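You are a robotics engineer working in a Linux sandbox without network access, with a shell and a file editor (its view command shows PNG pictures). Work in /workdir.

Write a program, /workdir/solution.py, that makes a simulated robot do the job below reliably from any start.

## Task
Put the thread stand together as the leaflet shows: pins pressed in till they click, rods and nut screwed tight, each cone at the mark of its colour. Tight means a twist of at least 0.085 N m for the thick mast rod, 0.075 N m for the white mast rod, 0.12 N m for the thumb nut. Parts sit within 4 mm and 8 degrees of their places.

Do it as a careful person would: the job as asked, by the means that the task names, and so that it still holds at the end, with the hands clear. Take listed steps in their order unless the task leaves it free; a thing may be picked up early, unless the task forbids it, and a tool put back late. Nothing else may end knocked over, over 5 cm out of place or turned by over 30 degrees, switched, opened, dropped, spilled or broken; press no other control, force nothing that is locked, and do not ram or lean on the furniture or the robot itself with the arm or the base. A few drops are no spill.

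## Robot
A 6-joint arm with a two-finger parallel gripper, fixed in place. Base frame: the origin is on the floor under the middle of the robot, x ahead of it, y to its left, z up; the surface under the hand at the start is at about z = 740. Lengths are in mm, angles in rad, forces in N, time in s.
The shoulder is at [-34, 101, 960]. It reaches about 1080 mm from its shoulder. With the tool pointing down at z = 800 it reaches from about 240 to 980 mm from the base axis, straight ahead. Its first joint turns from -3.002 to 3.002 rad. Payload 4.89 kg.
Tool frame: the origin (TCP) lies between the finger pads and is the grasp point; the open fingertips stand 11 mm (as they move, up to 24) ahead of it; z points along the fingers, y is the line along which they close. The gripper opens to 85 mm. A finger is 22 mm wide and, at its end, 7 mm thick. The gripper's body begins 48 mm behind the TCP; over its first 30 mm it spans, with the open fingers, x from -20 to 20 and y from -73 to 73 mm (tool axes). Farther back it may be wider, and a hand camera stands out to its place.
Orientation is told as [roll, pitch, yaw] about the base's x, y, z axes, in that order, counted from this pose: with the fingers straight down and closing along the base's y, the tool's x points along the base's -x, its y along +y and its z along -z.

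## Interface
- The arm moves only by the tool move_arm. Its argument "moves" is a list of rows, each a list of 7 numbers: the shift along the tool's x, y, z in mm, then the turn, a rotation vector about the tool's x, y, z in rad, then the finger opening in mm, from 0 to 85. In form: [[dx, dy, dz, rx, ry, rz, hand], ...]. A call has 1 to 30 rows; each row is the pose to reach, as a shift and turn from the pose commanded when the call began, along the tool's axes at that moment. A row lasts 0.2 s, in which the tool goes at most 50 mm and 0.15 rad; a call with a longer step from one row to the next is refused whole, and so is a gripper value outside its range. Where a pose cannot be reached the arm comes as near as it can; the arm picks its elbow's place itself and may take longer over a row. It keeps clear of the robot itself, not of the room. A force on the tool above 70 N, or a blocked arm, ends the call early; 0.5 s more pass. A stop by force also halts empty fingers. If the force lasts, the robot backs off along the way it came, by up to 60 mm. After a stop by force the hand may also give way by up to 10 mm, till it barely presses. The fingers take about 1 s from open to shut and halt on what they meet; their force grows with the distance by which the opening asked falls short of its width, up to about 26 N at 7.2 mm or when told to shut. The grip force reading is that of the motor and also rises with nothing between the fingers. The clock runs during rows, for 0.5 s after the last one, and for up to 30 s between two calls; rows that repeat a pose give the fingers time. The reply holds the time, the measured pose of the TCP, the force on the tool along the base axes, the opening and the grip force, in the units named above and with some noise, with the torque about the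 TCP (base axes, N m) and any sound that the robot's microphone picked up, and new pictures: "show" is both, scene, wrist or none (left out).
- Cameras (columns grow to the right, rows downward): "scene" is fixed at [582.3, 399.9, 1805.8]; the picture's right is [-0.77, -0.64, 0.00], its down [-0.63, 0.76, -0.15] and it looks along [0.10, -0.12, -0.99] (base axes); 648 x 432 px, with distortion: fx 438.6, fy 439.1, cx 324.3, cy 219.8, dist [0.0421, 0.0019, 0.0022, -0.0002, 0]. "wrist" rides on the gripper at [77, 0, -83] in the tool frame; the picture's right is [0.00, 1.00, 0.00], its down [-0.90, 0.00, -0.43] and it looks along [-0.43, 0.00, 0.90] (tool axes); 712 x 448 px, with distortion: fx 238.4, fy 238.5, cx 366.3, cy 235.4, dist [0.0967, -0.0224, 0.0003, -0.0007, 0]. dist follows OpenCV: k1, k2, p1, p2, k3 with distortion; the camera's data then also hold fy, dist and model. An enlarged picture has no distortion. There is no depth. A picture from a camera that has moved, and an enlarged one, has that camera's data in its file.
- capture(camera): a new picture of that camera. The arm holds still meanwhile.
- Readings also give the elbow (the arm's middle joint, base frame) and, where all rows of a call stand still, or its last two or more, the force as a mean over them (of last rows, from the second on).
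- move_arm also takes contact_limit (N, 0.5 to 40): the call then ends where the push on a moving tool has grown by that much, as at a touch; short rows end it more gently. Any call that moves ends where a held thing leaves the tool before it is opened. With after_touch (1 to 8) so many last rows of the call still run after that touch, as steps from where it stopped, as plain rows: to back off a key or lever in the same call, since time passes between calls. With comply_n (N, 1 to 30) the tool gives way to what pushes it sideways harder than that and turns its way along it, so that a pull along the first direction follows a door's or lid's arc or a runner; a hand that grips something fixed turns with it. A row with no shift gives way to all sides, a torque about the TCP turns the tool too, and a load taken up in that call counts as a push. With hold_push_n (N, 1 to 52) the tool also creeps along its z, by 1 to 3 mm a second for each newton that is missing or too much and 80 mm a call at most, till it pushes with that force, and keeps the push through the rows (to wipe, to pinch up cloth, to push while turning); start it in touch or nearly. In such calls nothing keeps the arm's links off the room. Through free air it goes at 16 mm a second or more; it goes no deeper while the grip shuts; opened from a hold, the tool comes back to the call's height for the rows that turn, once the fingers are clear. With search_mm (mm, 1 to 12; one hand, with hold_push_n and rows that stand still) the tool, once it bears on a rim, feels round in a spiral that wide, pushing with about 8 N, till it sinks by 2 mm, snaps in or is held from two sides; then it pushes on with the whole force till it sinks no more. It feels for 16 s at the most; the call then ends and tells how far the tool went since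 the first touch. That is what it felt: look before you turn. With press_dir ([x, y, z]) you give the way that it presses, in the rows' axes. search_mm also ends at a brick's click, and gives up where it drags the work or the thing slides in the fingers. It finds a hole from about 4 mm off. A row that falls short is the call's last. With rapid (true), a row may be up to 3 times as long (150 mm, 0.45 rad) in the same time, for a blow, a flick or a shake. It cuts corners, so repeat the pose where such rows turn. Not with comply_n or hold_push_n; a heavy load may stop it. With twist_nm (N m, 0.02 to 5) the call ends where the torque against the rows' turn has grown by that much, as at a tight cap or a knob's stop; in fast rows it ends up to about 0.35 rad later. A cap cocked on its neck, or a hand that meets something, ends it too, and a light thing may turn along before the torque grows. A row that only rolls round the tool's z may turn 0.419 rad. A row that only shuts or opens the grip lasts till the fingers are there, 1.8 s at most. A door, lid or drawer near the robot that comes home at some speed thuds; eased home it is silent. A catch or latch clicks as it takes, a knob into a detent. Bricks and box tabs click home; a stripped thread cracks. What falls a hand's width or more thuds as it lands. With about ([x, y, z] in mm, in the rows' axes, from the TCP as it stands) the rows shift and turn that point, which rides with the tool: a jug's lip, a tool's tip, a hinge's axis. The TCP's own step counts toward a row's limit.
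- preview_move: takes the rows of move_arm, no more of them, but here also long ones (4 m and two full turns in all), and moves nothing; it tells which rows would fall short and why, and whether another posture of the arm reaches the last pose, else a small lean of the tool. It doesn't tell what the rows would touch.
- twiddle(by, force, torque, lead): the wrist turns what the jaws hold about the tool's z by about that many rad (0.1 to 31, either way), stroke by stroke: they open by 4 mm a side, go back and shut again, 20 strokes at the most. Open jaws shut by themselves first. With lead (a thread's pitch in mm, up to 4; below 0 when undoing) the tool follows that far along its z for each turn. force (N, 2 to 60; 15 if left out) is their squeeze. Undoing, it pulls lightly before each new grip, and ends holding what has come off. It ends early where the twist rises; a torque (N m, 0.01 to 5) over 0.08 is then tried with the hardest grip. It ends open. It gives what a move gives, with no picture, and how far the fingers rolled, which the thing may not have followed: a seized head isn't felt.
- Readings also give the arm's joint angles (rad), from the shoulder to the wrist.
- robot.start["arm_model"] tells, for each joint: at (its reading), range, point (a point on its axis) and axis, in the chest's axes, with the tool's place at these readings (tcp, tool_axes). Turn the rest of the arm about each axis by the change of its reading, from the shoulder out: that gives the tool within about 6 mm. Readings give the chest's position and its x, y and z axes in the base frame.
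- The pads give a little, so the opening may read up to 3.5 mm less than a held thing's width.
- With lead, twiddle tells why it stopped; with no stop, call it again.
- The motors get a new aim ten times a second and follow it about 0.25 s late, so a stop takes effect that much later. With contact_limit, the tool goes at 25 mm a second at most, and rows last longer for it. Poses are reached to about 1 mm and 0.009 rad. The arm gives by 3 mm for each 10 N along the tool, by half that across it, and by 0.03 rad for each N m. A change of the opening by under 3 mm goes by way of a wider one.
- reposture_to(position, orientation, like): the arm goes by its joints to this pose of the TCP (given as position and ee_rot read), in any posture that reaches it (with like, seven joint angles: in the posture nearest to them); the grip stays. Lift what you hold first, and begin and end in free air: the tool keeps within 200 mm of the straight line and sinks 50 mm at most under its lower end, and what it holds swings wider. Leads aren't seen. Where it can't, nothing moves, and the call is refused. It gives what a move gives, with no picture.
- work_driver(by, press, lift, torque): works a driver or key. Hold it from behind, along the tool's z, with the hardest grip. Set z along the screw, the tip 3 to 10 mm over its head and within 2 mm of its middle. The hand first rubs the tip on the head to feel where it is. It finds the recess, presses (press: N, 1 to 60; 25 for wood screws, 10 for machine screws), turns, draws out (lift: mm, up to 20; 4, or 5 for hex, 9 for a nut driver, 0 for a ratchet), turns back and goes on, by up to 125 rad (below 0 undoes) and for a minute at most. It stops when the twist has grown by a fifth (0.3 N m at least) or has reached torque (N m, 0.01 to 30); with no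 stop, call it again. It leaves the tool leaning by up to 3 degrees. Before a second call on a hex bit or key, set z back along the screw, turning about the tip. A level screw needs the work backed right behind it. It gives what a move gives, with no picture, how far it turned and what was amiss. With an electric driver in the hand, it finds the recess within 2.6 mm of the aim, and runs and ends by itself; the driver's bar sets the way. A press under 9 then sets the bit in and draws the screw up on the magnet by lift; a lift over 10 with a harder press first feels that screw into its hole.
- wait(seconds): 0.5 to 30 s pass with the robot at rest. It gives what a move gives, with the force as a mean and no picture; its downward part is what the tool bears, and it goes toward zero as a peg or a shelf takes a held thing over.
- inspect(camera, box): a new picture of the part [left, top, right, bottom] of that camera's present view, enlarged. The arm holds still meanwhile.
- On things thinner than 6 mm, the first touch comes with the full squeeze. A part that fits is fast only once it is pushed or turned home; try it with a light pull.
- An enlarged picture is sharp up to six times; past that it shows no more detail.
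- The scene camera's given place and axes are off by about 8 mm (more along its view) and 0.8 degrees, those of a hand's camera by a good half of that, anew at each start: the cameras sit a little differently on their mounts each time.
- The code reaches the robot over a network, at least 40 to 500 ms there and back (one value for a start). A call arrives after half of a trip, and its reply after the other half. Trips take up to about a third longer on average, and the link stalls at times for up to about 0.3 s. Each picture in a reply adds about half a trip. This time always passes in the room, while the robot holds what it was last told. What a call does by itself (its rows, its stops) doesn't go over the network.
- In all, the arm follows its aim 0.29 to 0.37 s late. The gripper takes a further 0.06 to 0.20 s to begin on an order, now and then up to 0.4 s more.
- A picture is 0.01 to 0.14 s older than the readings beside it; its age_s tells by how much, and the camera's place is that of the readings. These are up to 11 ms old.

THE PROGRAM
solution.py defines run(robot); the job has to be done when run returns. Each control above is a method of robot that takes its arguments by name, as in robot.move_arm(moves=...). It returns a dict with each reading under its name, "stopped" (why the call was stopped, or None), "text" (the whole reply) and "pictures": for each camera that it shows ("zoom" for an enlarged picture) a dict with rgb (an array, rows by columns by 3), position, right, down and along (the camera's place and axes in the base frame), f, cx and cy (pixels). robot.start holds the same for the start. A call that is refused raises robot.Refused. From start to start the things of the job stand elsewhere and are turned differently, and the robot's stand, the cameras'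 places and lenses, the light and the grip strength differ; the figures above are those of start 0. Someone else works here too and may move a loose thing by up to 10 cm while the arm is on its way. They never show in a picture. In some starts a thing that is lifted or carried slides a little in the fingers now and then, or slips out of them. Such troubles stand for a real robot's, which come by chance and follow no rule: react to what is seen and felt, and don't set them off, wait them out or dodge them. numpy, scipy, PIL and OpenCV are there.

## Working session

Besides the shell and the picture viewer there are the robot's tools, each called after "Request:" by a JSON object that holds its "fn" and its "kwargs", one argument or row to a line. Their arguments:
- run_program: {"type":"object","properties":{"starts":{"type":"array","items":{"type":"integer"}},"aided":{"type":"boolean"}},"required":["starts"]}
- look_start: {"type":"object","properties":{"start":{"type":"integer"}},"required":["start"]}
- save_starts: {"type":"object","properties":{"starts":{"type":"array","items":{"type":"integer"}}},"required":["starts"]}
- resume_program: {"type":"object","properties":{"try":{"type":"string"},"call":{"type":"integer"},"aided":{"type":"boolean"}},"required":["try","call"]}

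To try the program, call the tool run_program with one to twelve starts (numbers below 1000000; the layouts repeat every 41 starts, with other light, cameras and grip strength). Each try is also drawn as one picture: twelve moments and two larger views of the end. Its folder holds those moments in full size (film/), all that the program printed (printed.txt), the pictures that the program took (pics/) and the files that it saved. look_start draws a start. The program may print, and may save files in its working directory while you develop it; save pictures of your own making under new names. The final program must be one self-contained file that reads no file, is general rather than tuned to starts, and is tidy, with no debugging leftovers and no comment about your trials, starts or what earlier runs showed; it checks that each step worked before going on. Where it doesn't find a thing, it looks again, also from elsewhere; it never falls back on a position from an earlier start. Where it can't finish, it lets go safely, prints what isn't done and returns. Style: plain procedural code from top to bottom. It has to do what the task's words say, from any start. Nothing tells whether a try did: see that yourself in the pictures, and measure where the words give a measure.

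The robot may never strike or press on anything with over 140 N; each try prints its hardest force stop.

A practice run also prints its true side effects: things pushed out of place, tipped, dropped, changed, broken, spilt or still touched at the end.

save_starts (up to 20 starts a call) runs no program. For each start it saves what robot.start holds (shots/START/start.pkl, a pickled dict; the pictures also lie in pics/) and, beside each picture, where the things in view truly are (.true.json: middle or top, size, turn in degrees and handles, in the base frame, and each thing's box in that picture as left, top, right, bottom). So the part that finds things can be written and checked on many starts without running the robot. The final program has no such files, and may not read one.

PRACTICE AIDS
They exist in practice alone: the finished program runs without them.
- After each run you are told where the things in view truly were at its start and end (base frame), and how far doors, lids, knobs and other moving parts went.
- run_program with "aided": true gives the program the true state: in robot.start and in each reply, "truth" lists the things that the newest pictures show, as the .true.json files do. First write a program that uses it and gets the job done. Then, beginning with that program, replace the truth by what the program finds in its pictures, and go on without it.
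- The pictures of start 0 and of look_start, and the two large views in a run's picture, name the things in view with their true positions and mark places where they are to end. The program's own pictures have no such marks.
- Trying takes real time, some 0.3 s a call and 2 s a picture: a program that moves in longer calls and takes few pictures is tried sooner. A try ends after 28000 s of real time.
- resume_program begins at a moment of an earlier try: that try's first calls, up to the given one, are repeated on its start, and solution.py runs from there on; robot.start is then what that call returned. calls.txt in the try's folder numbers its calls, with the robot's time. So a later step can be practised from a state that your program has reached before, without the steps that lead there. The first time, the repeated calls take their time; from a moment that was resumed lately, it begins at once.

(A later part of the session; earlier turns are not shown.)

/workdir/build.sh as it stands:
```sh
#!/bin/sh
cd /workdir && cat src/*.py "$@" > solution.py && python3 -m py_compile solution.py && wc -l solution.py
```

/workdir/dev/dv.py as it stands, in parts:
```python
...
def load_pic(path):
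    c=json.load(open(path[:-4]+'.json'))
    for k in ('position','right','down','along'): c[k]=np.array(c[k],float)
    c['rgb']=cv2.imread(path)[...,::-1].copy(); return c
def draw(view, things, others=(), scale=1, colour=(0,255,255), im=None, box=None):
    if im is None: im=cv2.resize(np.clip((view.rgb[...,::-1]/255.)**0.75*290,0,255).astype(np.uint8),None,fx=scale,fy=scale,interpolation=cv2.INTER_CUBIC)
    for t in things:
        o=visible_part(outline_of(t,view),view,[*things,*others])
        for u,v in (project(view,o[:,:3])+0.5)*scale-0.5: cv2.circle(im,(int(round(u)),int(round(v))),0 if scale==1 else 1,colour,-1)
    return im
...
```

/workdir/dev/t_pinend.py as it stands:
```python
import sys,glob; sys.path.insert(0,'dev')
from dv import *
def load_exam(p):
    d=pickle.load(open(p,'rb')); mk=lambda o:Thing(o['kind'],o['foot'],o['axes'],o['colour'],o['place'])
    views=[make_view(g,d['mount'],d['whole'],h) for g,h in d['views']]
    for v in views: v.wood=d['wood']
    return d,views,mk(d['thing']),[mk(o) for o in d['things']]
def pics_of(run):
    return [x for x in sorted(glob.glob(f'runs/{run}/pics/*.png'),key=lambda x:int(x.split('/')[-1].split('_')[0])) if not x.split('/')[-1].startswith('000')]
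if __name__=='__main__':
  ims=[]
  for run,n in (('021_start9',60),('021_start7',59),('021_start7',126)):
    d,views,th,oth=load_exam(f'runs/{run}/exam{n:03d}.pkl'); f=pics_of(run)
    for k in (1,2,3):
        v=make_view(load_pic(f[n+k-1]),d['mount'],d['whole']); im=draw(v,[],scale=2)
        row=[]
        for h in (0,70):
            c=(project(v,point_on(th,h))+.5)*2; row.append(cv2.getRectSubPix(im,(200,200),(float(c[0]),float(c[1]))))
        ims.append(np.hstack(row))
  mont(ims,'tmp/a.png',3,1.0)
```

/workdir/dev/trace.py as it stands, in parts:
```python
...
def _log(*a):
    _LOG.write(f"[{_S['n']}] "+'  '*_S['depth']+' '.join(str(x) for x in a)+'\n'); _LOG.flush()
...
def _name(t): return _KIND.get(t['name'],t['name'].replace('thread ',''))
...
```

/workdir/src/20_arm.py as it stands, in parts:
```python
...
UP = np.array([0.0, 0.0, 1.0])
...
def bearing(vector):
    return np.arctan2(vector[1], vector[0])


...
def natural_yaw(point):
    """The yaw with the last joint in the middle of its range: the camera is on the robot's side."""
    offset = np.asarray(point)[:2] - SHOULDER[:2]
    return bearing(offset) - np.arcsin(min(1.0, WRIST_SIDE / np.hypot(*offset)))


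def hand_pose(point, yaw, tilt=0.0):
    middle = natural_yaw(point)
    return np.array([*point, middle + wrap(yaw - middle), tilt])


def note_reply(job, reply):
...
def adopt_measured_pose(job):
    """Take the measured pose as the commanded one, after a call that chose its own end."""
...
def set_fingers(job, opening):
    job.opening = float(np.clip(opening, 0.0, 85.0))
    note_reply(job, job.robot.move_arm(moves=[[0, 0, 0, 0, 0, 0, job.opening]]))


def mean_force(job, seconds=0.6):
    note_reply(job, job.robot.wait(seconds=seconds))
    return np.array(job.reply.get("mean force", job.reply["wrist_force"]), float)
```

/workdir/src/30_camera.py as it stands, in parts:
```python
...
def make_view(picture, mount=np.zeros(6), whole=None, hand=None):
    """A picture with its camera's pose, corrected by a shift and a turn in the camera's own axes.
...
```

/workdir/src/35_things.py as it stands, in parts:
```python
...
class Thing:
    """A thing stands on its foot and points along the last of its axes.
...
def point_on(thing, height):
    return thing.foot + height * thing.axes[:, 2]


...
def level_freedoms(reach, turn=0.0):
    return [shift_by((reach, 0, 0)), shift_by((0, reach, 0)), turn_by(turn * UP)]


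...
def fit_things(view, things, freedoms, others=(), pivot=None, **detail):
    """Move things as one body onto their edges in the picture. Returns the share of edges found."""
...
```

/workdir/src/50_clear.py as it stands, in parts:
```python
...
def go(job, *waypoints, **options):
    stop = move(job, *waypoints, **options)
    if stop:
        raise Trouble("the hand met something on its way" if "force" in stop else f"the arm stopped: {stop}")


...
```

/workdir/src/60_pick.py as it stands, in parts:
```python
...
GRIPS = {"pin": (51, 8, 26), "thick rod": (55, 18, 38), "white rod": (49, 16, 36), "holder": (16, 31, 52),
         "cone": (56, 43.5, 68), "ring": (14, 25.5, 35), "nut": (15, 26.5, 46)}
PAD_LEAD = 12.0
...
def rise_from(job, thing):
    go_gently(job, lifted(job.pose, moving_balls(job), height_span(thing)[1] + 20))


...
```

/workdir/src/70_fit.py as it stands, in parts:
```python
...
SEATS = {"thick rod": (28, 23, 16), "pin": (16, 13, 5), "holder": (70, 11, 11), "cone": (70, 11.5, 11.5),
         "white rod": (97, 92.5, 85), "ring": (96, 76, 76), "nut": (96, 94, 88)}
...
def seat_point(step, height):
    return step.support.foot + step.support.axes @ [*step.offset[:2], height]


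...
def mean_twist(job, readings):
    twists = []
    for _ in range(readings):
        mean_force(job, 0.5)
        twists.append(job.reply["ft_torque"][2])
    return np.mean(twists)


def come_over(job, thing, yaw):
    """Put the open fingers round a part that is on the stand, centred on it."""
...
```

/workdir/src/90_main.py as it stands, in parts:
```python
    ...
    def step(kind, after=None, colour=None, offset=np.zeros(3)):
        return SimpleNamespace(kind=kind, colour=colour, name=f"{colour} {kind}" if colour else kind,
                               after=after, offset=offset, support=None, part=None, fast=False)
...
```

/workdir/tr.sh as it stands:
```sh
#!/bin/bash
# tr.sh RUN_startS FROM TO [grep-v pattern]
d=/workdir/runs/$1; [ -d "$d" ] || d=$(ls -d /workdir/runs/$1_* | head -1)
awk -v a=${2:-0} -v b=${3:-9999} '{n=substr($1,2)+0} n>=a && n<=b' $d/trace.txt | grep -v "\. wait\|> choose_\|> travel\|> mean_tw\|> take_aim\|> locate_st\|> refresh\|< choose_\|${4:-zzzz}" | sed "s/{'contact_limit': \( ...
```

View /workdir/tmp/a.png

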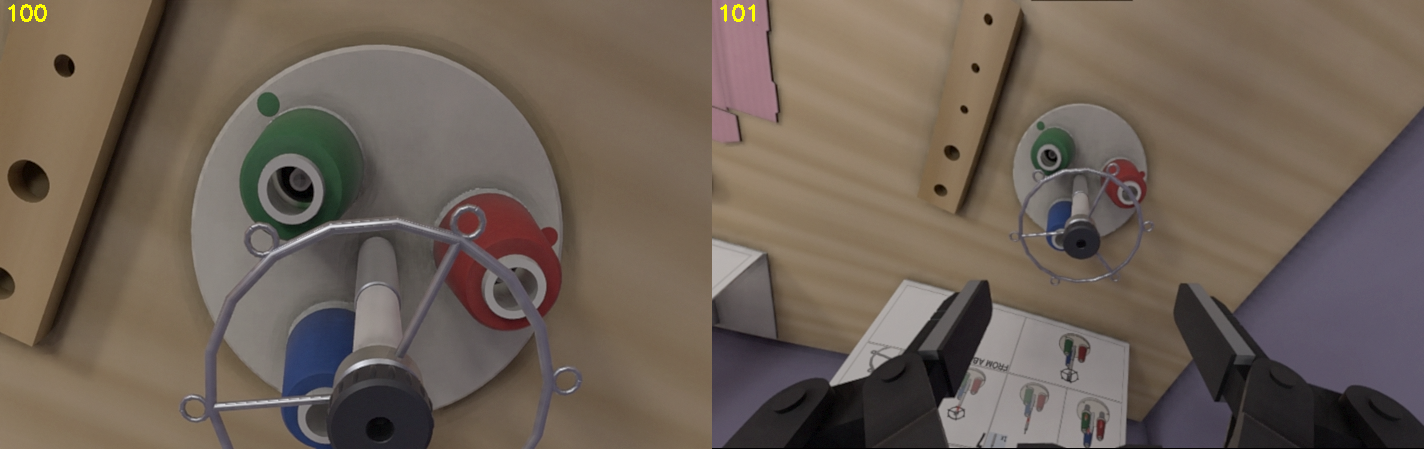

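```bash
cd /workdir && ls runs/025_start48/grip* | tail -2; grep -E "confirm" runs/025_start48/trace.txt | tail -22 | grep -E "done|seated" | cut -c1-170; cat > dev/t_fin.py <<'EOF'
import sys; sys.path.insert(0,'dev')
from t_pinend import *
run='025_start48'; d=pickle.load(open(sorted(glob.glob(f'runs/{run}/grip*'))[-1],'rb'))
T=[Thing(o['kind'],o['foot'],o['axes'],o['colour'],o['place']) for o in d['others'] if o['place']=='done']
T.append(Thing('nut',T[0].foot+189*UP))
v=make_view(load_pic(pics_of(run)[99]),d['mount'],d['whole'])
for sel in (lambda t:1,lambda t:t.kind=='base',lambda t:t.kind in('base','cone'),lambda t:t.kind=='ring',lambda t:t.kind=='nut'):
    tr=[copy(t) for t in T if sel(t)]; f0=tr[0].foot.copy(); y0=bearing(tr[0].axes[:,0])
    for k in range(2):
        q=fit_things(v,tr,level_freedoms(6,0.04),[t for t in T if not sel(t)]); print(len(tr),tr[0].kind,round(q,2),np.round(tr[0].foot-f0,1),round(np.degrees(bearing(tr[0].axes[:,0])-y0),1))
cv2.imwrite('tmp/a.png',draw(v,T,scale=2))
EOF
python3 dev/t_fin.py
```

```text
runs/025_start48/grip089.pkl
runs/025_start48/grip096.pkl
[381]     confirm pic 77 <red cone seated [623.2 310.9 756.5] lean0.0> q=0.93 moved=[-1.4  0.1  0. ] true-est=[-0.2  0.1 -1. ] ttilt=0 tyaw=116.0
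[393]       confirm pic 80 <base done [643.  262.2 740. ] lean0.0> q=0.68 moved=[-0.2 -0.   0. ] true-est=[-1.  -0.2  0. ] ttilt=0 tyaw=-99.0
[424]       confirm pic 83 <white rod seated [643.  261.4 848.5] lean0.0> q=0.93 moved=[-0.5 -0.6  0. ] true-est=[-1.   0.6 -1.5] ttilt=0 tyaw=134.0
[470]     confirm pic 84 <white rod seated [643.1 262.3 841. ] lean0.0> q=0.92 moved=[-0.4  0.3  0. ] true-est=[-1.1 -0.3  1. ] ttilt=0 tyaw=-19.0
[482]       confirm pic 88 <base done [643.1 262.2 740. ] lean0.0> q=0.71 moved=[ 0.1 -0.   0. ] true-est=[-1.1 -0.2  0. ] ttilt=0 tyaw=-99.0
[498]     confirm pic 91 <ring seated [643.5 261.6 917. ] lean0.0> q=0.65 moved=[ 0.2 -0.7  0. ] true-est=[-0.5  0.4  0. ] ttilt=0 tyaw=50.0
[513]       confirm pic 95 <base done [643.  262.3 740. ] lean0.0> q=0.62 moved=[-0.1  0.1  0. ] true-est=[-1.  -0.3  0. ] ttilt=0 tyaw=-99.0
[543]       confirm pic 98 <nut seated [643.2 261.6 935. ] lean0.0> q=0.99 moved=[ 0.1 -0.8  0. ] true-est=[-1.2  0.4 -1. ] ttilt=0 tyaw=86.0
[694]     confirm pic 99 <nut seated [644.4 260.7 929. ] lean0.0> q=0.97 moved=[ 1.2 -1.7  0. ] true-est=[-0.4  0.3  0. ] ttilt=0 tyaw=-120.0
14 base 0.45 [ 1.5 -1.6  0. ] -1.0
14 base 0.68 [ 1.7 -1.8  0. ] -2.5
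1 base 0.65 [ 1.3 -1.7  0. ] 0.2
1 base 0.66 [ 1.3 -1.7  0. ] 0.2
4 base 0.45 [ 3.7 -1.2  0. ] -0.4
4 base 0.45 [ 3.6 -1.2  0. ] -0.6
1 ring 0.69 [ 2.2 -1.   0. ] -1.8
1 ring 0.74 [ 1.8 -1.1  0. ] -2.8
1 nut 0.93 [ 1.2 -1.7  0. ] 0.0
1 nut 0.95 [ 1.2 -1.7  0. ] 0.0
```

```bash
cd /workdir && for s in 48 45 46 49 50 51 53 44; do echo -n "$s: "; sed -n '/> do_step nut/,$p' runs/025_start$s/trace.txt | grep -E "< mean_twist" | awk '{printf "%s ",$4}'; echo; done; ./tr.sh 025_start48 546 560 | cut -c1-150; grep -E "^\[(5[6-9][0-9]|6[0-9][0-9])\].*\. move" runs/025_start48/trace.txt | sed 's/   */ /g' | cut -c1-110 | awk 'NR%3==0'
```

```text
48: 0.004 0.020 0.028 0.065 0.067 0.088 0.117 0.098 0.132 0.118 0.123 0.140 0.128 0.147 0.165 0.168 0.142 0.183 0.197 
45: -0.005 0.033 -0.003 -0.003 -0.002 -0.035 0.027 0.068 0.082 0.083 0.100 0.102 0.108 0.130 0.130 0.137 0.135 0.145 0.153 0.142 0.157 0.188 
46: 0.010 0.033 0.057 0.060 0.067 0.093 0.102 0.107 0.047 0.045 0.095 0.112 0.120 0.145 0.148 0.147 0.155 0.177 0.133 0.183 0.183 0.190 0.170 
49: 0.000 0.065 0.075 0.093 0.105 0.083 0.123 0.128 0.127 0.165 0.145 0.155 0.180 0.195 
50: -0.005 0.067 0.067 0.048 0.070 0.093 0.093 0.112 0.107 0.125 0.108 0.095 0.117 0.050 0.013 0.002 0.132 0.113 0.117 0.150 0.153 0.165 0.188 
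51: -0.013 0.027 0.072 0.082 0.070 0.085 0.097 0.097 0.112 0.127 0.118 0.132 0.133 0.147 0.162 0.178 
53: 0.005 0.002 0.070 0.052 0.070 0.093 0.118 0.117 0.115 0.123 0.162 0.145 0.137 0.172 0.140 0.187 0.173 0.182 
44: -0.006 0.017 0.065 0.083 0.092 0.090 0.095 0.115 0.108 0.133 0.142 0.130 0.160 0.177 0.150 0.177 0.160 
[546] . twid 0 {'by': 25 'force': 25 'torque': 0.08 'lead': 1.0} p=[641.8 262.8 960.9] F=[-0.11 0.18 -0.34] w=41.3 the twist at the wrist rose to the 
[547] m 1 p=[641.8 262.8 960.9] F=[0.02 0.07 0.13] w=46.0 
[548] m 14 p=[643.2 260.9 955.7] F=[-0.2 -0.6 -0.2] w=46.0 
[556] < mean_twist 0.004 6s
[557] m 1 p=[642.5 261.1 955.9] F=[-1.86 0.46 0.08] w=26.7 
[558] m 2 p=[642.5 261.4 955.9] F=[-4.8 -1.2 0.5] w=26.7 
[559] m 2 p=[642.5 261.5 955.9] F=[-4.8 -1.3 0.1] w=26.7 
[560] m 2 p=[642.3 261.2 955.9] F=[-3.4 1.5 -0.4] w=26.7 
[568] . move 2 t=1418.5 p=[642.4, 261.5, 955.9] F=[-3.0, -0.1, -0.2] Tz=0.13 w=26.7 
[577] . move 2 t=1428.4 p=[642.8, 262.1, 955.6] F=[-2.9, 2.9, 0.7] Tz=0.03 w=26.6 
[580] . move 2 t=1432.9 p=[643.0, 262.4, 955.8] F=[-2.4, 0.5, 0.2] Tz=0.18 w=25.1 
[601] . move 2 t=1455.7 p=[643.0, 262.4, 955.9] F=[-2.7, 0.5, 0.4] Tz=0.2 w=25.1 
[622] . move 2 t=1478.6 p=[642.8, 262.1, 956.0] F=[-1.4, 3.2, -0.7] Tz=0.28 w=25.1 
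[643] . move 2 t=1501.5 p=[643.9, 261.3, 956.2] F=[3.1, 0.1, -1.4] Tz=0.36 w=25.1 
[664] . move 2 t=1524.3 p=[643.8, 261.1, 956.9] F=[2.6, -1.1, 0.4] Tz=0.39 w=25.1 
[685] . move 2 t=1548.0 p=[643.9, 261.1, 956.7] F=[0.8, -1.4, 2.6] Tz=0.47 w=25.1 
[695] . move 1 t=1559.9 p=[641.8, 260.8, 986.5] F=[-0.01, -0.03, -0.06] Tz=-0.01 w=85.0 
```

```bash
cd /workdir && for s in 48 50 43; do echo "== $s"; sed -n '/> do_step nut/,$p' runs/025_start$s/trace.txt | sed -n '/twid/,$p' | grep -E "\. (move|wait)" | sed -E 's/.*\. (move|wait).*Tz=([-0-9.]+).*/\1 \2/' | awk '$1=="move"{printf "\nM %s |",$2;next}{printf " %s",$2}' | awk 'NF>3' | head -24; done; grep -l -i "crack" runs/*/trace.txt; grep -h "heard" runs/02[45]*/trace.txt | grep -oE "heard[^']*" | sed -E 's/[0-9.]+//g' | sort | uniq -c
```

```text
== 48
M -0.01 | 0.02 0.03 -0.01 -0.01 0.0 0.0 0.02 -0.02
M 0.13 | 0.04 0.03 0.04 0.03 -0.02 0.0
M 0.13 | 0.06 0.03 0.02 0.02 0.01 0.03
M 0.18 | 0.08 0.09 0.05 0.07 0.05 0.05
M 0.18 | 0.11 0.08 0.07 0.04 0.07 0.03
M 0.21 | 0.16 0.11 0.08 0.05 0.08 0.05
M 0.2 | 0.2 0.1 0.1 0.14 0.07 0.09
M 0.29 | 0.17 0.09 0.12 0.04 0.09 0.08
M 0.32 | 0.21 0.14 0.12 0.13 0.1 0.09
M 0.28 | 0.14 0.19 0.13 0.1 0.06 0.09
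M 0.29 | 0.19 0.14 0.1 0.08 0.12 0.11
M 0.33 | 0.18 0.16 0.15 0.11 0.14 0.1
M 0.36 | 0.18 0.18 0.13 0.07 0.11 0.1
M 0.35 | 0.24 0.16 0.17 0.11 0.09 0.11
M 0.35 | 0.22 0.21 0.15 0.12 0.13 0.16
M 0.39 | 0.24 0.19 0.13 0.13 0.18 0.14
M 0.3 | 0.19 0.12 0.15 0.14 0.12 0.13
M 0.47 | 0.27 0.2 0.15 0.17 0.16 0.15
M 0.47 | 0.33 0.22 0.18 0.17 0.15 0.13
== 50
M 0.02 | -0.01 -0.04 -0.01 0.02 0.01 0.01 -0.02 0.0
M 0.14 | 0.11 0.07 0.09 0.03 0.05 0.05
M 0.12 | 0.07 0.06 0.1 0.03 0.07 0.07
M 0.16 | 0.02 0.05 0.08 0.06 0.06 0.02
M 0.2 | 0.12 0.06 0.03 0.08 0.07 0.06
M 0.23 | 0.13 0.11 0.08 0.08 0.08 0.08
M 0.23 | 0.16 0.11 0.06 0.08 0.06 0.09
M 0.35 | 0.19 0.1 0.08 0.1 0.08 0.12
M 0.31 | 0.14 0.11 0.1 0.1 0.09 0.1
M 0.31 | 0.2 0.12 0.12 0.12 0.11 0.08
M 0.26 | 0.17 0.1 0.09 0.11 0.09 0.09
M 0.28 | 0.15 0.14 0.09 0.06 0.06 0.07
M 0.24 | 0.16 0.12 0.11 0.12 0.11 0.08
M 0.19 | 0.1 0.09 0.02 0.03 0.03 0.03
M 0.17 | 0.09 0.04 0.01 -0.01 -0.01 -0.04
M 0.16 | 0.06 0.01 0.02 -0.04 -0.03 -0.01
M 0.32 | 0.23 0.13 0.13 0.09 0.09 0.12
M 0.28 | 0.16 0.14 0.11 0.11 0.07 0.09
M 0.38 | 0.18 0.12 0.12 0.12 0.09 0.07
M 0.33 | 0.23 0.15 0.18 0.1 0.1 0.14
M 0.39 | 0.27 0.2 0.13 0.12 0.13 0.07
M 0.43 | 0.23 0.19 0.15 0.17 0.11 0.14
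M 0.37 | 0.26 0.21 0.17 0.14 0.16 0.19
== 43
M -0.01 | -0.01 0.0 -0.03 0.01 0.0 0.04 0.05 0.02
M 0.15 | 0.09 0.13 0.02 0.06 0.09 0.06
M 0.26 | 0.11 0.07 0.04 0.02 -0.01 -0.03
M 0.24 | 0.16 0.08 0.07 0.05 0.05 0.08
M 0.26 | 0.16 0.09 0.12 0.07 0.1 0.06
M 0.27 | 0.13 0.12 0.08 0.1 0.12 0.1
M 0.33 | 0.2 0.13 0.11 0.11 0.11 0.09
M 0.32 | 0.18 0.16 0.07 0.11 0.09 0.1
M 0.37 | 0.19 0.15 0.14 0.07 0.08 0.12
M 0.34 | 0.17 0.17 0.17 0.1 0.08 0.12
M 0.44 | 0.25 0.16 0.15 0.14 0.07 0.14
M 0.37 | 0.22 0.16 0.14 0.15 0.1 0.13
M 0.34 | 0.19 0.17 0.16 0.17 0.13 0.11
M 0.33 | 0.23 0.17 0.17 0.12 0.14 0.18
M 0.3 | 0.22 0.2 0.15 0.13 0.13 0.11
M 0.32 | 0.2 0.13 0.18 0.13 0.09 0.15
M 0.3 | 0.23 0.15 0.11 0.1 0.14 0.12
M 0.31 | 0.21 0.14 0.18 0.1 0.16 0.13
M 0.32 | 0.23 0.14 0.15 0.16 0.15 0.14
M 0.28 | 0.19 0.14 0.15 0.15 0.15 0.13
M 0.28 | 0.14 0.18 0.17 0.12 0.14 0.12
M 0.27 | 0.17 0.21 0.17 0.15 0.13 0.15
M 0.25 | 0.19 0.11 0.12 0.13 0.11 0.12
M 0.22 | 0.18 0.14 0.1 0.11 0.06 0.11
     56 heard: snap
      1 heard: thud
```

```bash
cd /workdir && for s in 48 43; do echo "== $s"; sed -n '/> do_step white/,/> do_step ring/p' runs/025_start$s/trace.txt | sed -n '/twid/,$p' | grep -E "\. (move|wait)" | sed -E 's/.*\. (move|wait).*Tz=([-0-9.]+).*/\1 \2/' | awk '$1=="move"{printf "\nM %s |",$2;next}{printf " %s",$2}' | awk 'NF>3' | head -12; done
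cat > dev/e12.py <<'EOF'

# ======== experiment: how the threads take up twist
_steps0=leaflet_steps
def leaflet_steps(): return [s for s in _steps0() if s.kind in ('thick rod','white rod','ring','nut')]
def _yaws(job):
    job.robot.capture(camera='wrist'); return {_name(t):t['yaw'] for t in _S['truth'] if _name(t) in ('base','thick rod','white rod','ring','nut') and np.hypot(*(np.array(t['centre'])-job.base.foot)[:2])<20}
def _probe(job,d,n,label):
    for i in range(n):
        go(job,job.pose-[0,0,0,d,0],step=8.0); T=[job.reply['ft_torque'][2]]
        for w in (0.5,0.5,0.5,0.5,2,0.5,0.5,0.5,5,0.5,0.5,0.5): mean_force(job,w); T.append(job.reply['ft_torque'][2])
        _log('EXP',label,f"hand {np.degrees(job.pose[3]):.0f} peak {T[0]:.2f} {T[1]:.2f} 1.5s {np.mean(T[2:5]):.3f} 5s {np.mean(T[5:9]):.3f} 11s {np.mean(T[9:]):.3f} w {job.width}",list(_yaws(job).values()),job.sounds[-30:]); job.sounds=''
def screw_tight(job, step):
    thing=step.part
    come_over(job, thing, natural_yaw(thing.foot) + 1.2)
    for _ in range(6):
        note_reply(job, job.robot.twiddle(by=25, force=25, torque=0.08, lead=1.0)); adopt_measured_pose(job); job.opening = job.width
        if job.reply["stopped"]: break
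    thing.foot = np.array([*thing.foot[:2], seat_point(step, SEATS[step.kind][2])[2]])
    set_fingers(job, GRIPS[thing.kind][2])
    go(job, hand_pose(point_on(thing, GRIPS[thing.kind][0] + PAD_LEAD), natural_yaw(thing.foot) + 1.0), step=8.0)
    _log('EXP',step.kind,'slack',mean_twist(job,8),_yaws(job)); set_fingers(job,0)
    _probe(job,0.07,14 if step.kind=='nut' else 8,'on'); _probe(job,-0.07,5,'back'); _probe(job,0.07,16 if step.kind=='nut' else 6,'on')
    set_fingers(job, GRIPS[thing.kind][2]); rise_from(job, thing)
EOF
./build.sh dev/trace.py dev/e12.py
```

```text
== 48
M -0.03 | 0.03 -0.02 0.0 -0.02 -0.03 0.01 -0.01 0.01
M 0.08 | 0.07 0.01 0.03 0.02 0.02 0.0
M 0.12 | 0.14 0.14 0.13 0.09 0.07 0.08
M 0.11 | 0.14 0.14 0.17 0.13 0.15 0.16
M 0.19 | 0.19 0.2 0.19 0.2 0.2 0.14
== 43
M 0.01 | 0.06 0.0 -0.01 -0.01 0.0 0.0 -0.03 -0.04
M 0.1 | 0.11 0.06 0.07 0.04 0.05 0.05
M 0.08 | 0.04 0.06 0.05 0.02 0.05 0.01
M 0.1 | 0.09 0.1 0.12 0.11 0.05 0.07
M 0.1 | 0.1 0.08 0.09 0.09 0.05 0.0
M 0.12 | 0.13 0.11 0.1 0.08 0.08 0.05
M 0.16 | 0.07 0.08 0.06 0.0 0.06 0.03
M 0.15 | 0.13 0.16 0.12 0.1 0.06 0.1
M 0.2 | 0.18 0.16 0.1 0.14 0.11 0.1
M 0.21 | 0.21 0.19 0.22 0.17 0.14 0.16
2019 solution.py
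```

Request:
{"fn": "run_program", "kwargs": {
  "starts": [48,47],
  "aided": true
}}

```text
start 48: the program ran to its end; ended at 2549 s after 1386 calls; force stops 0; side effects: none; picture: runs/027_start48/film.png
truly, at the start (base frame, mm): thread stand base middle [642.0, 263.0, 754.0], turned -99.0 degrees; cone holder middle [482.0, 355.0, 758.0], turned 147.0 degrees; red thread cone middle [902.0, 495.0, 782.0], turned 162.0 degrees; cone holder middle [692.0, 506.0, 758.0], turned -115.0 degrees; green thread cone middle [827.0, 387.0, 782.0], turned -122.0 degrees; cone holder middle [556.0, 605.0, 758.0], turned 7.0 degrees; blue thread cone middle [605.0, 475.0, 782.0], turned 120.0 degrees; thread guide ring middle [371.0, 14.0, 746.0], turned -52.0 degrees; spool pin middle [506.0, 134.0, 780.0], turned -106.0 degrees; spool pin middle [550.0, 121.0, 780.0], turned -106.0 degrees; spool pin middle [593.0, 109.0, 780.0], turned -106.0 degrees; thick mast rod middle [646.0, 94.0, 793.0], turned -106.0 degrees; white mast rod middle [699.0, 79.0, 793.0], turned -106.0 degrees; thumb nut middle [837.0, -22.0, 748.0], turned -155.0 degrees; pink kit box front wall middle [583.0, -177.0, 741.0], turned to -0.0 degrees (shut 90.0, open 0.0); pink kit box middle [567.0, -276.0, 741.0], turned 171.0 degrees
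truly, at the end (base frame, mm): thread stand base middle [620.0, 299.0, 754.0], turned -104.0 degrees; cone holder middle [482.0, 355.0, 758.0], turned 147.0 degrees; red thread cone middle [902.0, 495.0, 782.0], turned 162.0 degrees; cone holder middle [692.0, 506.0, 758.0], turned -115.0 degrees; green thread cone middle [827.0, 387.0, 782.0], turned -122.0 degrees; cone holder middle [556.0, 605.0, 758.0], turned 7.0 degrees; blue thread cone middle [605.0, 475.0, 782.0], turned 120.0 degrees; thread guide ring middle [621.0, 299.0, 923.0], turned 42.0 degrees; spool pin middle [507.0, 134.0, 780.0], turned -106.0 degrees; spool pin middle [550.0, 121.0, 780.0], turned -106.0 degrees; spool pin middle [593.0, 109.0, 780.0], turned -106.0 degrees; thick mast rod middle [620.0, 299.0, 805.0], turned -99.0 degrees; white mast rod middle [620.0, 299.0, 890.0], turned -25.0 degrees; thumb nut middle [620.0, 299.0, 937.0], turned -92.0 degrees; pin block middle [603.0, 106.0, 750.0], turned -106.0 degrees; pink kit box inner wall middle [591.0, -124.0, 741.0], turned to 0.0 degrees (shut 90.0, open 0.0)
truly, parts that move: pink kit box front wall turns from 90 (shut) to 0 (open) degrees: -0 at the start, -0 to -0 on the way, -0 at the end; pink kit box inner wall turns from 90 (shut) to 0 (open) degrees: 0 at the start, 0 to 0 on the way, 0 at the end; pink kit box right front ear turns from 90 (shut) to 0 (open) degrees: -0 at the start, -0 to -0 on the way, -0 at the end; pink kit box left front ear turns from 90 (shut) to 0 (open) degrees: -0 at the start, -0 to -0 on the way, -0 at the end
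Trying again: the base has been moved.
Trying again: the nut does not show in its place.
Trying again: the hand met something on its way.
Trying again: the base does not show in the picture.
Trying again: the base does not show in the picture.
Trying again: the base does not show in the picture.
Trying again: the base does not show in the picture.
Trying again: the base does not show in the picture.
Trying again: the base does not show in the picture.
Trying again: the base does not show in the picture.
Stopped: the base does not show in the picture. Not done: nut.
Trying again: the nut slipped out of the fingers.

start 47: the program ran to its end; ended at 1406 s after 728 calls; force stops 0; side effects: none; picture: runs/027_start47/film.png
truly, at the start (base frame, mm): thread stand base middle [188.0, -456.0, 754.0], turned 46.0 degrees; cone holder middle [481.0, -681.0, 758.0], turned 165.0 degrees; red thread cone middle [383.0, -767.0, 782.0], turned -87.0 degrees; cone holder middle [451.0, -832.0, 758.0], turned -41.0 degrees; green thread cone middle [256.0, -772.0, 782.0], turned 144.0 degrees; cone holder middle [302.0, -634.0, 758.0], turned -29.0 degrees; blue thread cone middle [492.0, -549.0, 782.0], turned 126.0 degrees; thread guide ring middle [-22.0, -562.0, 746.0], turned -50.0 degrees; spool pin middle [106.0, -665.0, 780.0], turned 146.0 degrees; spool pin middle [81.0, -702.0, 780.0], turned 146.0 degrees; spool pin middle [56.0, -740.0, 780.0], turned 146.0 degrees; thick mast rod middle [25.0, -785.0, 793.0], turned 146.0 degrees; white mast rod middle [-6.0, -831.0, 793.0], turned 146.0 degrees; thumb nut middle [-67.0, -743.0, 748.0], turned -113.0 degrees; pink kit box left front ear middle [-225.0, -717.0, 741.0], turned to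 -0.0 degrees (shut 90.0, open 0.0); button tin middle [-276.0, -787.0, 749.0], turned 171.0 degrees
truly, at the end (base frame, mm): thread stand base middle [188.0, -457.0, 754.0], turned 46.0 degrees; cone holder middle [481.0, -681.0, 758.0], turned 165.0 degrees; red thread cone middle [383.0, -767.0, 782.0], turned -87.0 degrees; cone holder middle [451.0, -832.0, 758.0], turned -41.0 degrees; green thread cone middle [256.0, -772.0, 782.0], turned 144.0 degrees; cone holder middle [302.0, -634.0, 758.0], turned -29.0 degrees; blue thread cone middle [492.0, -549.0, 782.0], turned 126.0 degrees; thread guide ring middle [187.0, -457.0, 923.0], turned 75.0 degrees; spool pin middle [106.0, -665.0, 780.0], turned 146.0 degrees; spool pin middle [80.0, -702.0, 780.0], turned 146.0 degrees; spool pin middle [55.0, -739.0, 780.0], turned 146.0 degrees; thick mast rod middle [188.0, -457.0, 805.0], turned -132.0 degrees; white mast rod middle [188.0, -457.0, 890.0], turned -131.0 degrees; thumb nut middle [-67.0, -743.0, 748.0], turned -113.0 degrees
truly, parts that move: pink kit box left front ear turns from 90 (shut) to 0 (open) degrees: -0 at the start, -0 to -0 on the way, -0 at the end; pink kit box inner wall turns from 90 (shut) to 0 (open) degrees: 0 at the start, 0 to 0 on the way, 0 at the end; pink kit box right front ear turns from 90 (shut) to 0 (open) degrees: -0 at the start, -0 to -0 on the way, -0 at the end; pink kit box wall top turns from 90 (shut) to 0 (open) degrees: -0 at the start, -0 to -0 on the way, -0 at the end
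Trying again: there is no clear way for the arm.
Trying again: there is no clear way for the arm.
Trying again: there is no clear way for the arm.
Trying again: there is no clear way for the arm.
Trying again: there is no clear way for the arm.
Trying again: there is no clear way for the arm.
Trying again: there is no clear way for the arm.
Trying again: there is no clear way for the arm.
Trying again: there is no clear way for the arm.
Stopped: there is no clear way for the arm. Not done: nut.
```

```bash
cd /workdir && for s in 48 47; do echo == $s; grep EXP runs/027_start$s/trace.txt | sed -E 's/\] +EXP/]/; s/peak/pk/; s/ w [0-9.]+//' | cut -c1-120; done
```

```text
== 48
[93] thick rod slack -0.01625 {'base': -99.0, 'thick rod': -87.0}
[108] on hand 65 pk 0.14 0.11 1.5s 0.133 5s 0.100 11s 0.080 [-99.0, -91.0] 
[122] on hand 61 pk 0.21 0.15 1.5s 0.107 5s 0.077 11s 0.077 [-99.0, -94.0] 
[136] on hand 57 pk 0.18 0.17 1.5s 0.153 5s 0.100 11s 0.077 [-99.0, -94.0] 
[150] on hand 53 pk 0.11 0.13 1.5s 0.103 5s 0.045 11s 0.030 [-99.0, -94.0] 
[164] on hand 49 pk 0.11 0.13 1.5s 0.083 5s 0.030 11s -0.008 [-99.0, -94.0] 
[178] on hand 45 pk 0.06 0.07 1.5s 0.020 5s -0.020 11s -0.042 [-99.0, -94.0] 
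[192] on hand 41 pk 0.15 0.14 1.5s 0.070 5s 0.022 11s -0.007 [-99.0, -94.0] 
[206] on hand 37 pk 0.24 0.17 1.5s 0.140 5s 0.130 11s 0.117 [-99.0, -94.0] 
[220] back hand 41 pk -0.17 -0.15 1.5s -0.123 5s -0.092 11s -0.002 [-99.0, -94.0] 
[234] back hand 45 pk -0.17 -0.13 1.5s -0.080 5s -0.030 11s -0.020 [-99.0, -90.0] 
[248] back hand 49 pk -0.15 -0.17 1.5s -0.083 5s 0.028 11s 0.043 [-99.0, -86.0] 
[262] back hand 53 pk -0.13 -0.10 1.5s -0.097 5s -0.107 11s -0.030 [-99.0, -83.0] 
[276] back hand 57 pk -0.13 -0.09 1.5s -0.087 5s -0.025 11s 0.015 [-99.0, -79.0] 
[290] on hand 53 pk 0.09 0.09 1.5s 0.033 5s -0.010 11s -0.043 [-99.0, -82.0] 
[304] on hand 49 pk 0.16 0.10 1.5s 0.037 5s 0.010 11s 0.015 [-99.0, -86.0] 
[318] on hand 45 pk 0.16 0.13 1.5s 0.107 5s 0.045 11s 0.025 [-99.0, -90.0] 
[332] on hand 41 pk 0.15 0.14 1.5s 0.103 5s 0.055 11s 0.040 [-99.0, -94.0] 
[346] on hand 37 pk 0.26 0.16 1.5s 0.120 5s 0.100 11s 0.083 [-99.0, -94.0] 
[360] on hand 33 pk 0.28 0.22 1.5s 0.180 5s 0.148 11s 0.138 [-99.0, -94.0] 
[446] white rod slack 2.168404344971009e-19 {'base': -99.0, 'thick rod': -94.0, 'white rod': -14.0}
[461] on hand 65 pk 0.04 0.07 1.5s -0.003 5s 0.003 11s -0.048 [-99.0, -94.0, -14.0] 
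[475] on hand 61 pk 0.10 0.07 1.5s 0.027 5s -0.007 11s -0.013 [-99.0, -94.0, -14.0] 
[489] on hand 57 pk 0.09 0.05 1.5s 0.030 5s -0.010 11s -0.003 [-99.0, -94.0, -18.0] 
[503] on hand 53 pk 0.17 0.17 1.5s 0.110 5s 0.060 11s 0.025 [-99.0, -94.0, -20.0] 
[517] on hand 49 pk 0.16 0.16 1.5s 0.133 5s 0.090 11s 0.070 [-99.0, -94.0, -20.0] 
[531] on hand 45 pk 0.13 0.08 1.5s 0.110 5s 0.072 11s 0.058 [-100.0, -95.0, -21.0] 
[545] on hand 41 pk 0.09 0.12 1.5s 0.077 5s 0.062 11s 0.025 [-102.0, -97.0, -22.0] 
[559] on hand 37 pk 0.12 0.14 1.5s 0.110 5s 0.083 11s 0.038 [-102.0, -97.0, -22.0] 
[573] back hand 41 pk -0.16 -0.13 1.5s -0.093 5s -0.043 11s -0.040 [-102.0, -96.0, -19.0] 
[587] back hand 45 pk -0.10 -0.12 1.5s -0.123 5s -0.068 11s -0.035 [-101.0, -96.0, -15.0] 
[601] back hand 49 pk -0.09 -0.10 1.5s -0.047 5s -0.040 11s -0.018 [-101.0, -96.0, -11.0] 
[615] back hand 53 pk -0.09 -0.09 1.5s -0.050 5s -0.033 11s -0.027 [-101.0, -96.0, -8.0] 
[629] back hand 57 pk -0.07 -0.06 1.5s -0.057 5s -0.020 11s -0.015 [-101.0, -96.0, -4.0] 
[643] on hand 53 pk 0.11 0.08 1.5s 0.073 5s 0.040 11s 0.033 [-101.0, -96.0, -8.0] 
[657] on hand 49 pk 0.10 0.10 1.5s 0.110 5s 0.025 11s 0.028 [-101.0, -96.0, -11.0] 
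[671] on hand 45 pk 0.12 0.09 1.5s 0.100 5s 0.060 11s 0.025 [-102.0, -97.0, -15.0] 
[685] on hand 41 pk 0.16 0.11 1.5s 0.090 5s 0.068 11s 0.033 [-102.0, -97.0, -19.0] 
[699] on hand 37 pk 0.13 0.14 1.5s 0.063 5s 0.012 11s 0.008 [-102.0, -97.0, -19.0] 
[713] on hand 33 pk 0.06 0.07 1.5s 0.053 5s -0.003 11s -0.005 [-102.0, -97.0, -19.0] 
[815] nut slack -0.00375 {'base': -102.0, 'ring': 57.0, 'thick rod': -97.0, 'white rod': -11.0, 'nut': -46.0}
[830] on hand 65 pk 0.14 0.04 1.5s -0.010 5s -0.025 11s -0.040 [-102.0, 54.0, -97.0, -14.0, -48.0] 
[844] on hand 61 pk 0.10 0.07 1.5s 0.057 5s 0.050 11s 0.042 [-102.0, 50.0, -97.0, -17.0, -52.0] 
[858] on hand 57 pk 0.10 0.07 1.5s 0.060 5s 0.040 11s 0.045 [-102.0, 47.0, -97.0, -21.0, -56.0] 
[872] on hand 53 pk 0.19 0.08 1.5s 0.070 5s 0.052 11s 0.033 [-102.0, 45.0, -97.0, -22.0, -59.0] 
[886] on hand 49 pk 0.19 0.10 1.5s 0.093 5s 0.060 11s 0.058 [-102.0, 45.0, -97.0, -23.0, -63.0] 
[900] on hand 45 pk 0.14 0.09 1.5s 0.090 5s -0.030 11s -0.023 [-104.0, 43.0, -99.0, -25.0, -67.0] 
[914] on hand 41 pk 0.25 0.19 1.5s 0.100 5s 0.067 11s 0.070 [-104.0, 43.0, -99.0, -25.0, -71.0] 
[928] on hand 37 pk 0.26 0.14 1.5s 0.093 5s 0.070 11s 0.100 [-104.0, 42.0, -99.0, -25.0, -75.0] 
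[942] on hand 33 pk 0.28 0.21 1.5s 0.107 5s 0.085 11s 0.085 [-106.0, 40.0, -101.0, -27.0, -79.0] 
[956] on hand 29 pk 0.27 0.15 1.5s 0.110 5s 0.085 11s 0.080 [-107.0, 39.0, -102.0, -28.0, -82.0] 
[970] on hand 25 pk 0.34 0.17 1.5s 0.097 5s 0.095 11s 0.103 [-110.0, 37.0, -105.0, -30.0, -87.0] 
[984] on hand 21 pk 0.36 0.23 1.5s 0.130 5s 0.117 11s 0.103 [-111.0, 36.0, -106.0, -31.0, -90.0] 
[998] on hand 17 pk 0.41 0.24 1.5s 0.150 5s 0.117 11s 0.098 [-111.0, 35.0, -106.0, -32.0, -94.0] 
[1012] on hand 13 pk 0.41 0.16 1.5s 0.133 5s 0.133 11s 0.100 [-112.0, 34.0, -107.0, -33.0, -98.0] 
[1026] back hand 17 pk -0.12 -0.05 1.5s -0.007 5s 0.085 11s 0.088 [-112.0, 37.0, -107.0, -30.0, -95.0] 
[1040] back hand 21 pk -0.08 -0.08 1.5s -0.053 5s -0.038 11s 0.005 [-112.0, 41.0, -107.0, -27.0, -91.0] 
[1054] back hand 25 pk -0.09 -0.03 1.5s -0.020 5s -0.013 11s -0.005 [-112.0, 44.0, -107.0, -23.0, -87.0] 
[1068] back hand 29 pk -0.10 -0.06 1.5s -0.010 5s -0.005 11s 0.000 [-112.0, 48.0, -107.0, -19.0, -83.0] 
[1082] back hand 33 pk -0.08 -0.05 1.5s -0.050 5s -0.022 11s -0.030 [-112.0, 52.0, -107.0, -15.0, -79.0] 
[1096] on hand 29 pk 0.09 0.11 1.5s 0.093 5s 0.050 11s 0.065 [-112.0, 48.0, -107.0, -19.0, -83.0] 
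[1110] on hand 25 pk 0.17 0.10 1.5s 0.123 5s 0.077 11s 0.083 [-112.0, 44.0, -107.0, -23.0, -87.0] 
[1124] on hand 21 pk 0.15 0.09 1.5s 0.123 5s 0.110 11s 0.090 [-112.0, 40.0, -107.0, -27.0, -91.0] 
[1138] on hand 17 pk 0.21 0.13 1.5s 0.117 5s 0.098 11s 0.083 [-112.0, 37.0, -107.0, -31.0, -95.0] 
[1152] on hand 13 pk 0.38 0.18 1.5s 0.127 5s 0.090 11s 0.090 [-112.0, 34.0, -107.0, -33.0, -98.0] 
[1166] on hand 9 pk 0.37 0.28 1.5s 0.190 5s 0.150 11s 0.155 [-113.0, 34.0, -108.0, -34.0, -102.0] 
[1180] on hand 5 pk 0.49 0.36 1.5s 0.200 5s 0.170 11s 0.133 [-113.0, 34.0, -108.0, -34.0, -106.0] 
[1194] on hand 1 pk 0.45 0.29 1.5s 0.217 5s 0.170 11s 0.188 [-113.0, 34.0, -108.0, -34.0, -109.0] 
[1208] on hand -3 pk 0.40 0.25 1.5s 0.163 5s 0.145 11s 0.143 [-113.0, 34.0, -108.0, -34.0, -110.0] 
[1222] on hand -7 pk 0.36 0.27 1.5s 0.180 5s 0.145 11s 0.118 [-113.0, 33.0, -108.0, -34.0, -110.0] 
[1236] on hand -11 pk 0.32 0.23 1.5s 0.163 5s 0.145 11s 0.163 [-113.0, 33.0, -108.0, -34.0, -111.0] 
[1250] on hand -15 pk 0.31 0.22 1.5s 0.147 5s 0.135 11s 0.120 [-113.0, 33.0, -108.0, -34.0, -112.0] 
[1264] on hand -19 pk 0.27 0.17 1.5s 0.093 5s 0.045 11s 0.058 [-113.0, 33.0, -108.0, -34.0, -112.0] 
[1278] on hand -23 pk 0.19 0.16 1.5s 0.043 5s -0.005 11s -0.015 [-114.0, 32.0, -109.0, -35.0, -113.0] 
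[1292] on hand -27 pk 0.13 0.14 1.5s 0.047 5s -0.033 11s -0.033 [-114.0, 32.0, -109.0, -35.0, -112.0] 
[1306] on hand -31 pk 0.06 0.08 1.5s 0.033 5s -0.003 11s -0.012 [-115.0, 32.0, -110.0, -35.0, -113.0] 
== 47
[89] thick rod slack 0.00375 {'base': 46.0, 'thick rod': -119.0}
[104] on hand -38 pk 0.13 0.11 1.5s 0.080 5s 0.005 11s -0.010 [46.0, -122.0] 
[118] on hand -42 pk 0.09 0.15 1.5s 0.037 5s 0.028 11s -0.025 [46.0, -126.0] 
[132] on hand -46 pk 0.15 0.16 1.5s 0.143 5s 0.045 11s -0.015 [46.0, -130.0] 
[146] on hand -50 pk 0.13 0.16 1.5s 0.137 5s 0.052 11s -0.030 [46.0, -131.0] 
[160] on hand -54 pk 0.20 0.17 1.5s 0.213 5s 0.098 11s -0.060 [46.0, -131.0] 
[174] on hand -58 pk 0.36 0.35 1.5s 0.327 5s 0.183 11s 0.077 [46.0, -131.0] 
[188] on hand -62 pk 0.47 0.50 1.5s 0.413 5s 0.318 11s 0.247 [46.0, -131.0] 
[202] on hand -66 pk 0.40 0.41 1.5s 0.327 5s 0.265 11s 0.258 [46.0, -131.0] 
[216] back hand -62 pk -0.15 -0.13 1.5s -0.107 5s -0.023 11s 0.028 [46.0, -128.0] 
[230] back hand -58 pk -0.16 -0.11 1.5s -0.080 5s -0.020 11s 0.028 [46.0, -125.0] 
[244] back hand -54 pk -0.10 -0.09 1.5s -0.087 5s -0.028 11s 0.018 [46.0, -121.0] 
[258] back hand -50 pk -0.09 -0.08 1.5s -0.057 5s -0.007 11s 0.040 [46.0, -117.0] 
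[272] back hand -46 pk -0.03 -0.06 1.5s -0.003 5s 0.013 11s 0.045 [46.0, -114.0] 
[286] on hand -50 pk 0.10 0.09 1.5s 0.083 5s 0.100 11s 0.100 [46.0, -117.0] 
[300] on hand -54 pk 0.16 0.10 1.5s 0.113 5s 0.103 11s 0.115 [46.0, -121.0] 
[314] on hand -58 pk 0.15 0.15 1.5s 0.153 5s 0.130 11s 0.130 [46.0, -125.0] 
[328] on hand -62 pk 0.14 0.15 1.5s 0.160 5s 0.125 11s 0.130 [46.0, -129.0] 
[342] on hand -66 pk 0.41 0.38 1.5s 0.370 5s 0.288 11s 0.213 [46.0, -131.0] 
[356] on hand -70 pk 0.36 0.34 1.5s 0.293 5s 0.232 11s 0.165 [46.0, -131.0] 
[418] white rod slack -0.005 {'base': 46.0, 'thick rod': -131.0, 'white rod': -121.0}
[433] on hand -38 pk 0.11 0.14 1.5s 0.090 5s 0.062 11s 0.040 [46.0, -131.0, -125.0] 
[447] on hand -42 pk 0.13 0.10 1.5s 0.100 5s 0.060 11s 0.038 [46.0, -131.0, -128.0] 
[461] on hand -46 pk 0.17 0.21 1.5s 0.143 5s 0.085 11s 0.017 [46.0, -131.0, -130.0] 
[475] on hand -50 pk 0.14 0.11 1.5s 0.073 5s 0.043 11s 0.015 [46.0, -131.0, -130.0] 
[489] on hand -54 pk 0.25 0.23 1.5s 0.150 5s 0.037 11s 0.007 [46.0, -131.0, -130.0] 
[503] on hand -58 pk 0.36 0.36 1.5s 0.277 5s 0.135 11s 0.095 [46.0, -131.0, -131.0] 
[517] on hand -62 pk 0.38 0.37 1.5s 0.300 5s 0.245 11s 0.182 [46.0, -131.0, -131.0] 
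[531] on hand -66 pk 0.33 0.34 1.5s 0.277 5s 0.232 11s 0.160 [46.0, -131.0, -131.0] 
[545] back hand -62 pk -0.10 -0.09 1.5s -0.093 5s -0.033 11s 0.010 [46.0, -131.0, -128.0] 
[559] back hand -58 pk -0.10 -0.09 1.5s -0.080 5s -0.015 11s -0.003 [46.0, -131.0, -124.0] 
[573] back hand -54 pk -0.09 -0.07 1.5s -0.043 5s 0.020 11s 0.030 [46.0, -131.0, -120.0] 
[587] back hand -50 pk -0.09 -0.04 1.5s -0.043 5s -0.020 11s 0.050 [46.0, -131.0, -116.0] 
[601] back hand -46 pk -0.10 -0.04 1.5s -0.070 5s -0.018 11s 0.028 [46.0, -131.0, -113.0] 
[615] on hand -50 pk 0.10 0.10 1.5s 0.097 5s 0.090 11s 0.090 [46.0, -131.0, -116.0] 
[629] on hand -54 pk 0.13 0.08 1.5s 0.107 5s 0.113 11s 0.113 [46.0, -131.0, -120.0] 
[643] on hand -58 pk 0.12 0.13 1.5s 0.117 5s 0.120 11s 0.107 [46.0, -131.0, -124.0] 
[657] on hand -62 pk 0.08 0.11 1.5s 0.120 5s 0.105 11s 0.105 [46.0, -131.0, -128.0] 
[671] on hand -66 pk 0.39 0.35 1.5s 0.320 5s 0.205 11s 0.163 [46.0, -132.0, -131.0] 
[685] on hand -70 pk 0.28 0.29 1.5s 0.223 5s 0.168 11s 0.098 [46.0, -132.0, -131.0] 
```

```bash
cd /workdir && sed -n '/> do_step nut/,$p' runs/027_start47/trace.txt | head -24 | cut -c1-180 | sed 's/   */ /g'; ls runs | grep -E "start(6|47)$"; sed -n '/> do_step ring/,/EXP nut/p' runs/027_start48/trace.txt | grep -E "confirm.*(ring|white|base)|twid|moved\." | cut -c1-200 | sed 's/   */ /g'
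```

```text
[717] > do_step nut
[717] > pick_up <nut loose [ -67.9 -743. 740.1] lean0.0>
[718] . move 1 t=1384.6 p=[190.9, -459.9, 974.7] F=[0.2, 0.35, -0.05] Tz=0.01 w=46.4 
[718] > grasp_or_make_room <nut loose [ -67.9 -743. 740.1] lean0.0>
[718] < grasp_or_make_room [-1.920 0.000 0 0] 1s
[718] > travel [ -67.9 -743. 865.7]/-1.92/0.00
[718] ! travel there is no clear way for the arm
[718] ! pick_up there is no clear way for the arm
[718] ! do_step there is no clear way for the arm
[718] > do_step nut
[718] > pick_up <nut loose [ -67.9 -743. 740.1] lean0.0>
[719] . move 1 t=1386.6 p=[190.9, -459.9, 974.7] F=[0.07, -0.08, 0.19] Tz=-0.02 w=46.4 
[719] > grasp_or_make_room <nut loose [ -67.9 -743. 740.1] lean0.0>
[719] < grasp_or_make_room [-1.920 0.000 0 0] 1s
[719] > travel [ -67.9 -743. 865.7]/-1.92/0.00
[719] ! travel there is no clear way for the arm
[719] ! pick_up there is no clear way for the arm
[719] ! do_step there is no clear way for the arm
[719] > do_step nut
[719] > pick_up <nut loose [ -67.9 -743. 740.1] lean0.0>
[720] . move 1 t=1388.5 p=[190.9, -459.9, 974.7] F=[0.2, 0.03, 0.02] Tz=0.04 w=46.4 
[720] > grasp_or_make_room <nut loose [ -67.9 -743. 740.1] lean0.0>
[720] < grasp_or_make_room [-1.920 0.000 0 0] 1s
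[720] > travel [ -67.9 -743. 865.7]/-1.92/0.00
013_start6
014_start6
019_start6
025_start47
027_start47
[719] confirm pic 74 <ring loose [371.9 12.8 739.9] lean0.0> q=0.72 moved=[-0.2 2.8 0. ] true-est=[-0.9 1.2 0.1] ttilt=0 tyaw=-52.0
[720] confirm pic 75 <ring loose [371.9 13.2 739.9] lean0.0> q=0.66 moved=[0. 0.4 0. ] true-est=[-0.9 0.8 0.1] ttilt=0 tyaw=-52.0
[720] confirm pic 75 <ring loose [371.9 13.2 739.9] lean0.0> q=0.66 moved=[ 0. -0. 0.] true-est=[-0.9 0.8 0.1] ttilt=0 tyaw=-52.0
[722] confirm pic 76 <ring loose [371.9 13.3 739.9] lean0.0> q=0.64 moved=[0. 0.1 0. ] true-est=[-0.9 0.7 0.1] ttilt=0 tyaw=-52.0
[722] confirm pic 76 <ring loose [371.9 13.3 739.9] lean0.0> q=0.63 moved=[-0. 0. 0.] true-est=[-0.9 0.7 0.1] ttilt=0 tyaw=-52.0
[731] confirm pic 79 <base done [644.4 260.9 739.9] lean0.0> q=0.67 moved=[ 0.1 -0.1 0. ] true-est=[-0.4 0.1 0.1] ttilt=0 tyaw=-102.0
[758] confirm pic 82 <ring seated [645.2 260.8 916.9] lean0.0> q=0.59 moved=[-1.2 0.8 0. ] true-est=[-1.2 0.2 0.1] ttilt=0 tyaw=48.0
[773] confirm pic 86 <base done [644.4 261.3 739.9] lean0.0> q=0.76 moved=[-0. 0.3 0. ] true-est=[-0.4 -0.3 0.1] ttilt=0 tyaw=-102.0
[803] . twid 0 {'by': 25, 'force': 25, 'torque': 0.08, 'lead': 1.0} t=1591.3 p=[643.9, 261.1, 961.5] F=[-0.08, 0.04, 0.05] Tz=0.02 w=40.4 ['fingers rolled: 19.548', 'strokes: 7']
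[804] . twid 0 {'by': 25, 'force': 25, 'torque': 0.08, 'lead': 1.0} t=1665.1 p=[644.8, 261.1, 959.4] F=[0.1, -0.07, -0.13] Tz=-0.02 w=40.4 the twist at the wrist rose to the torque asked for ['finge
```

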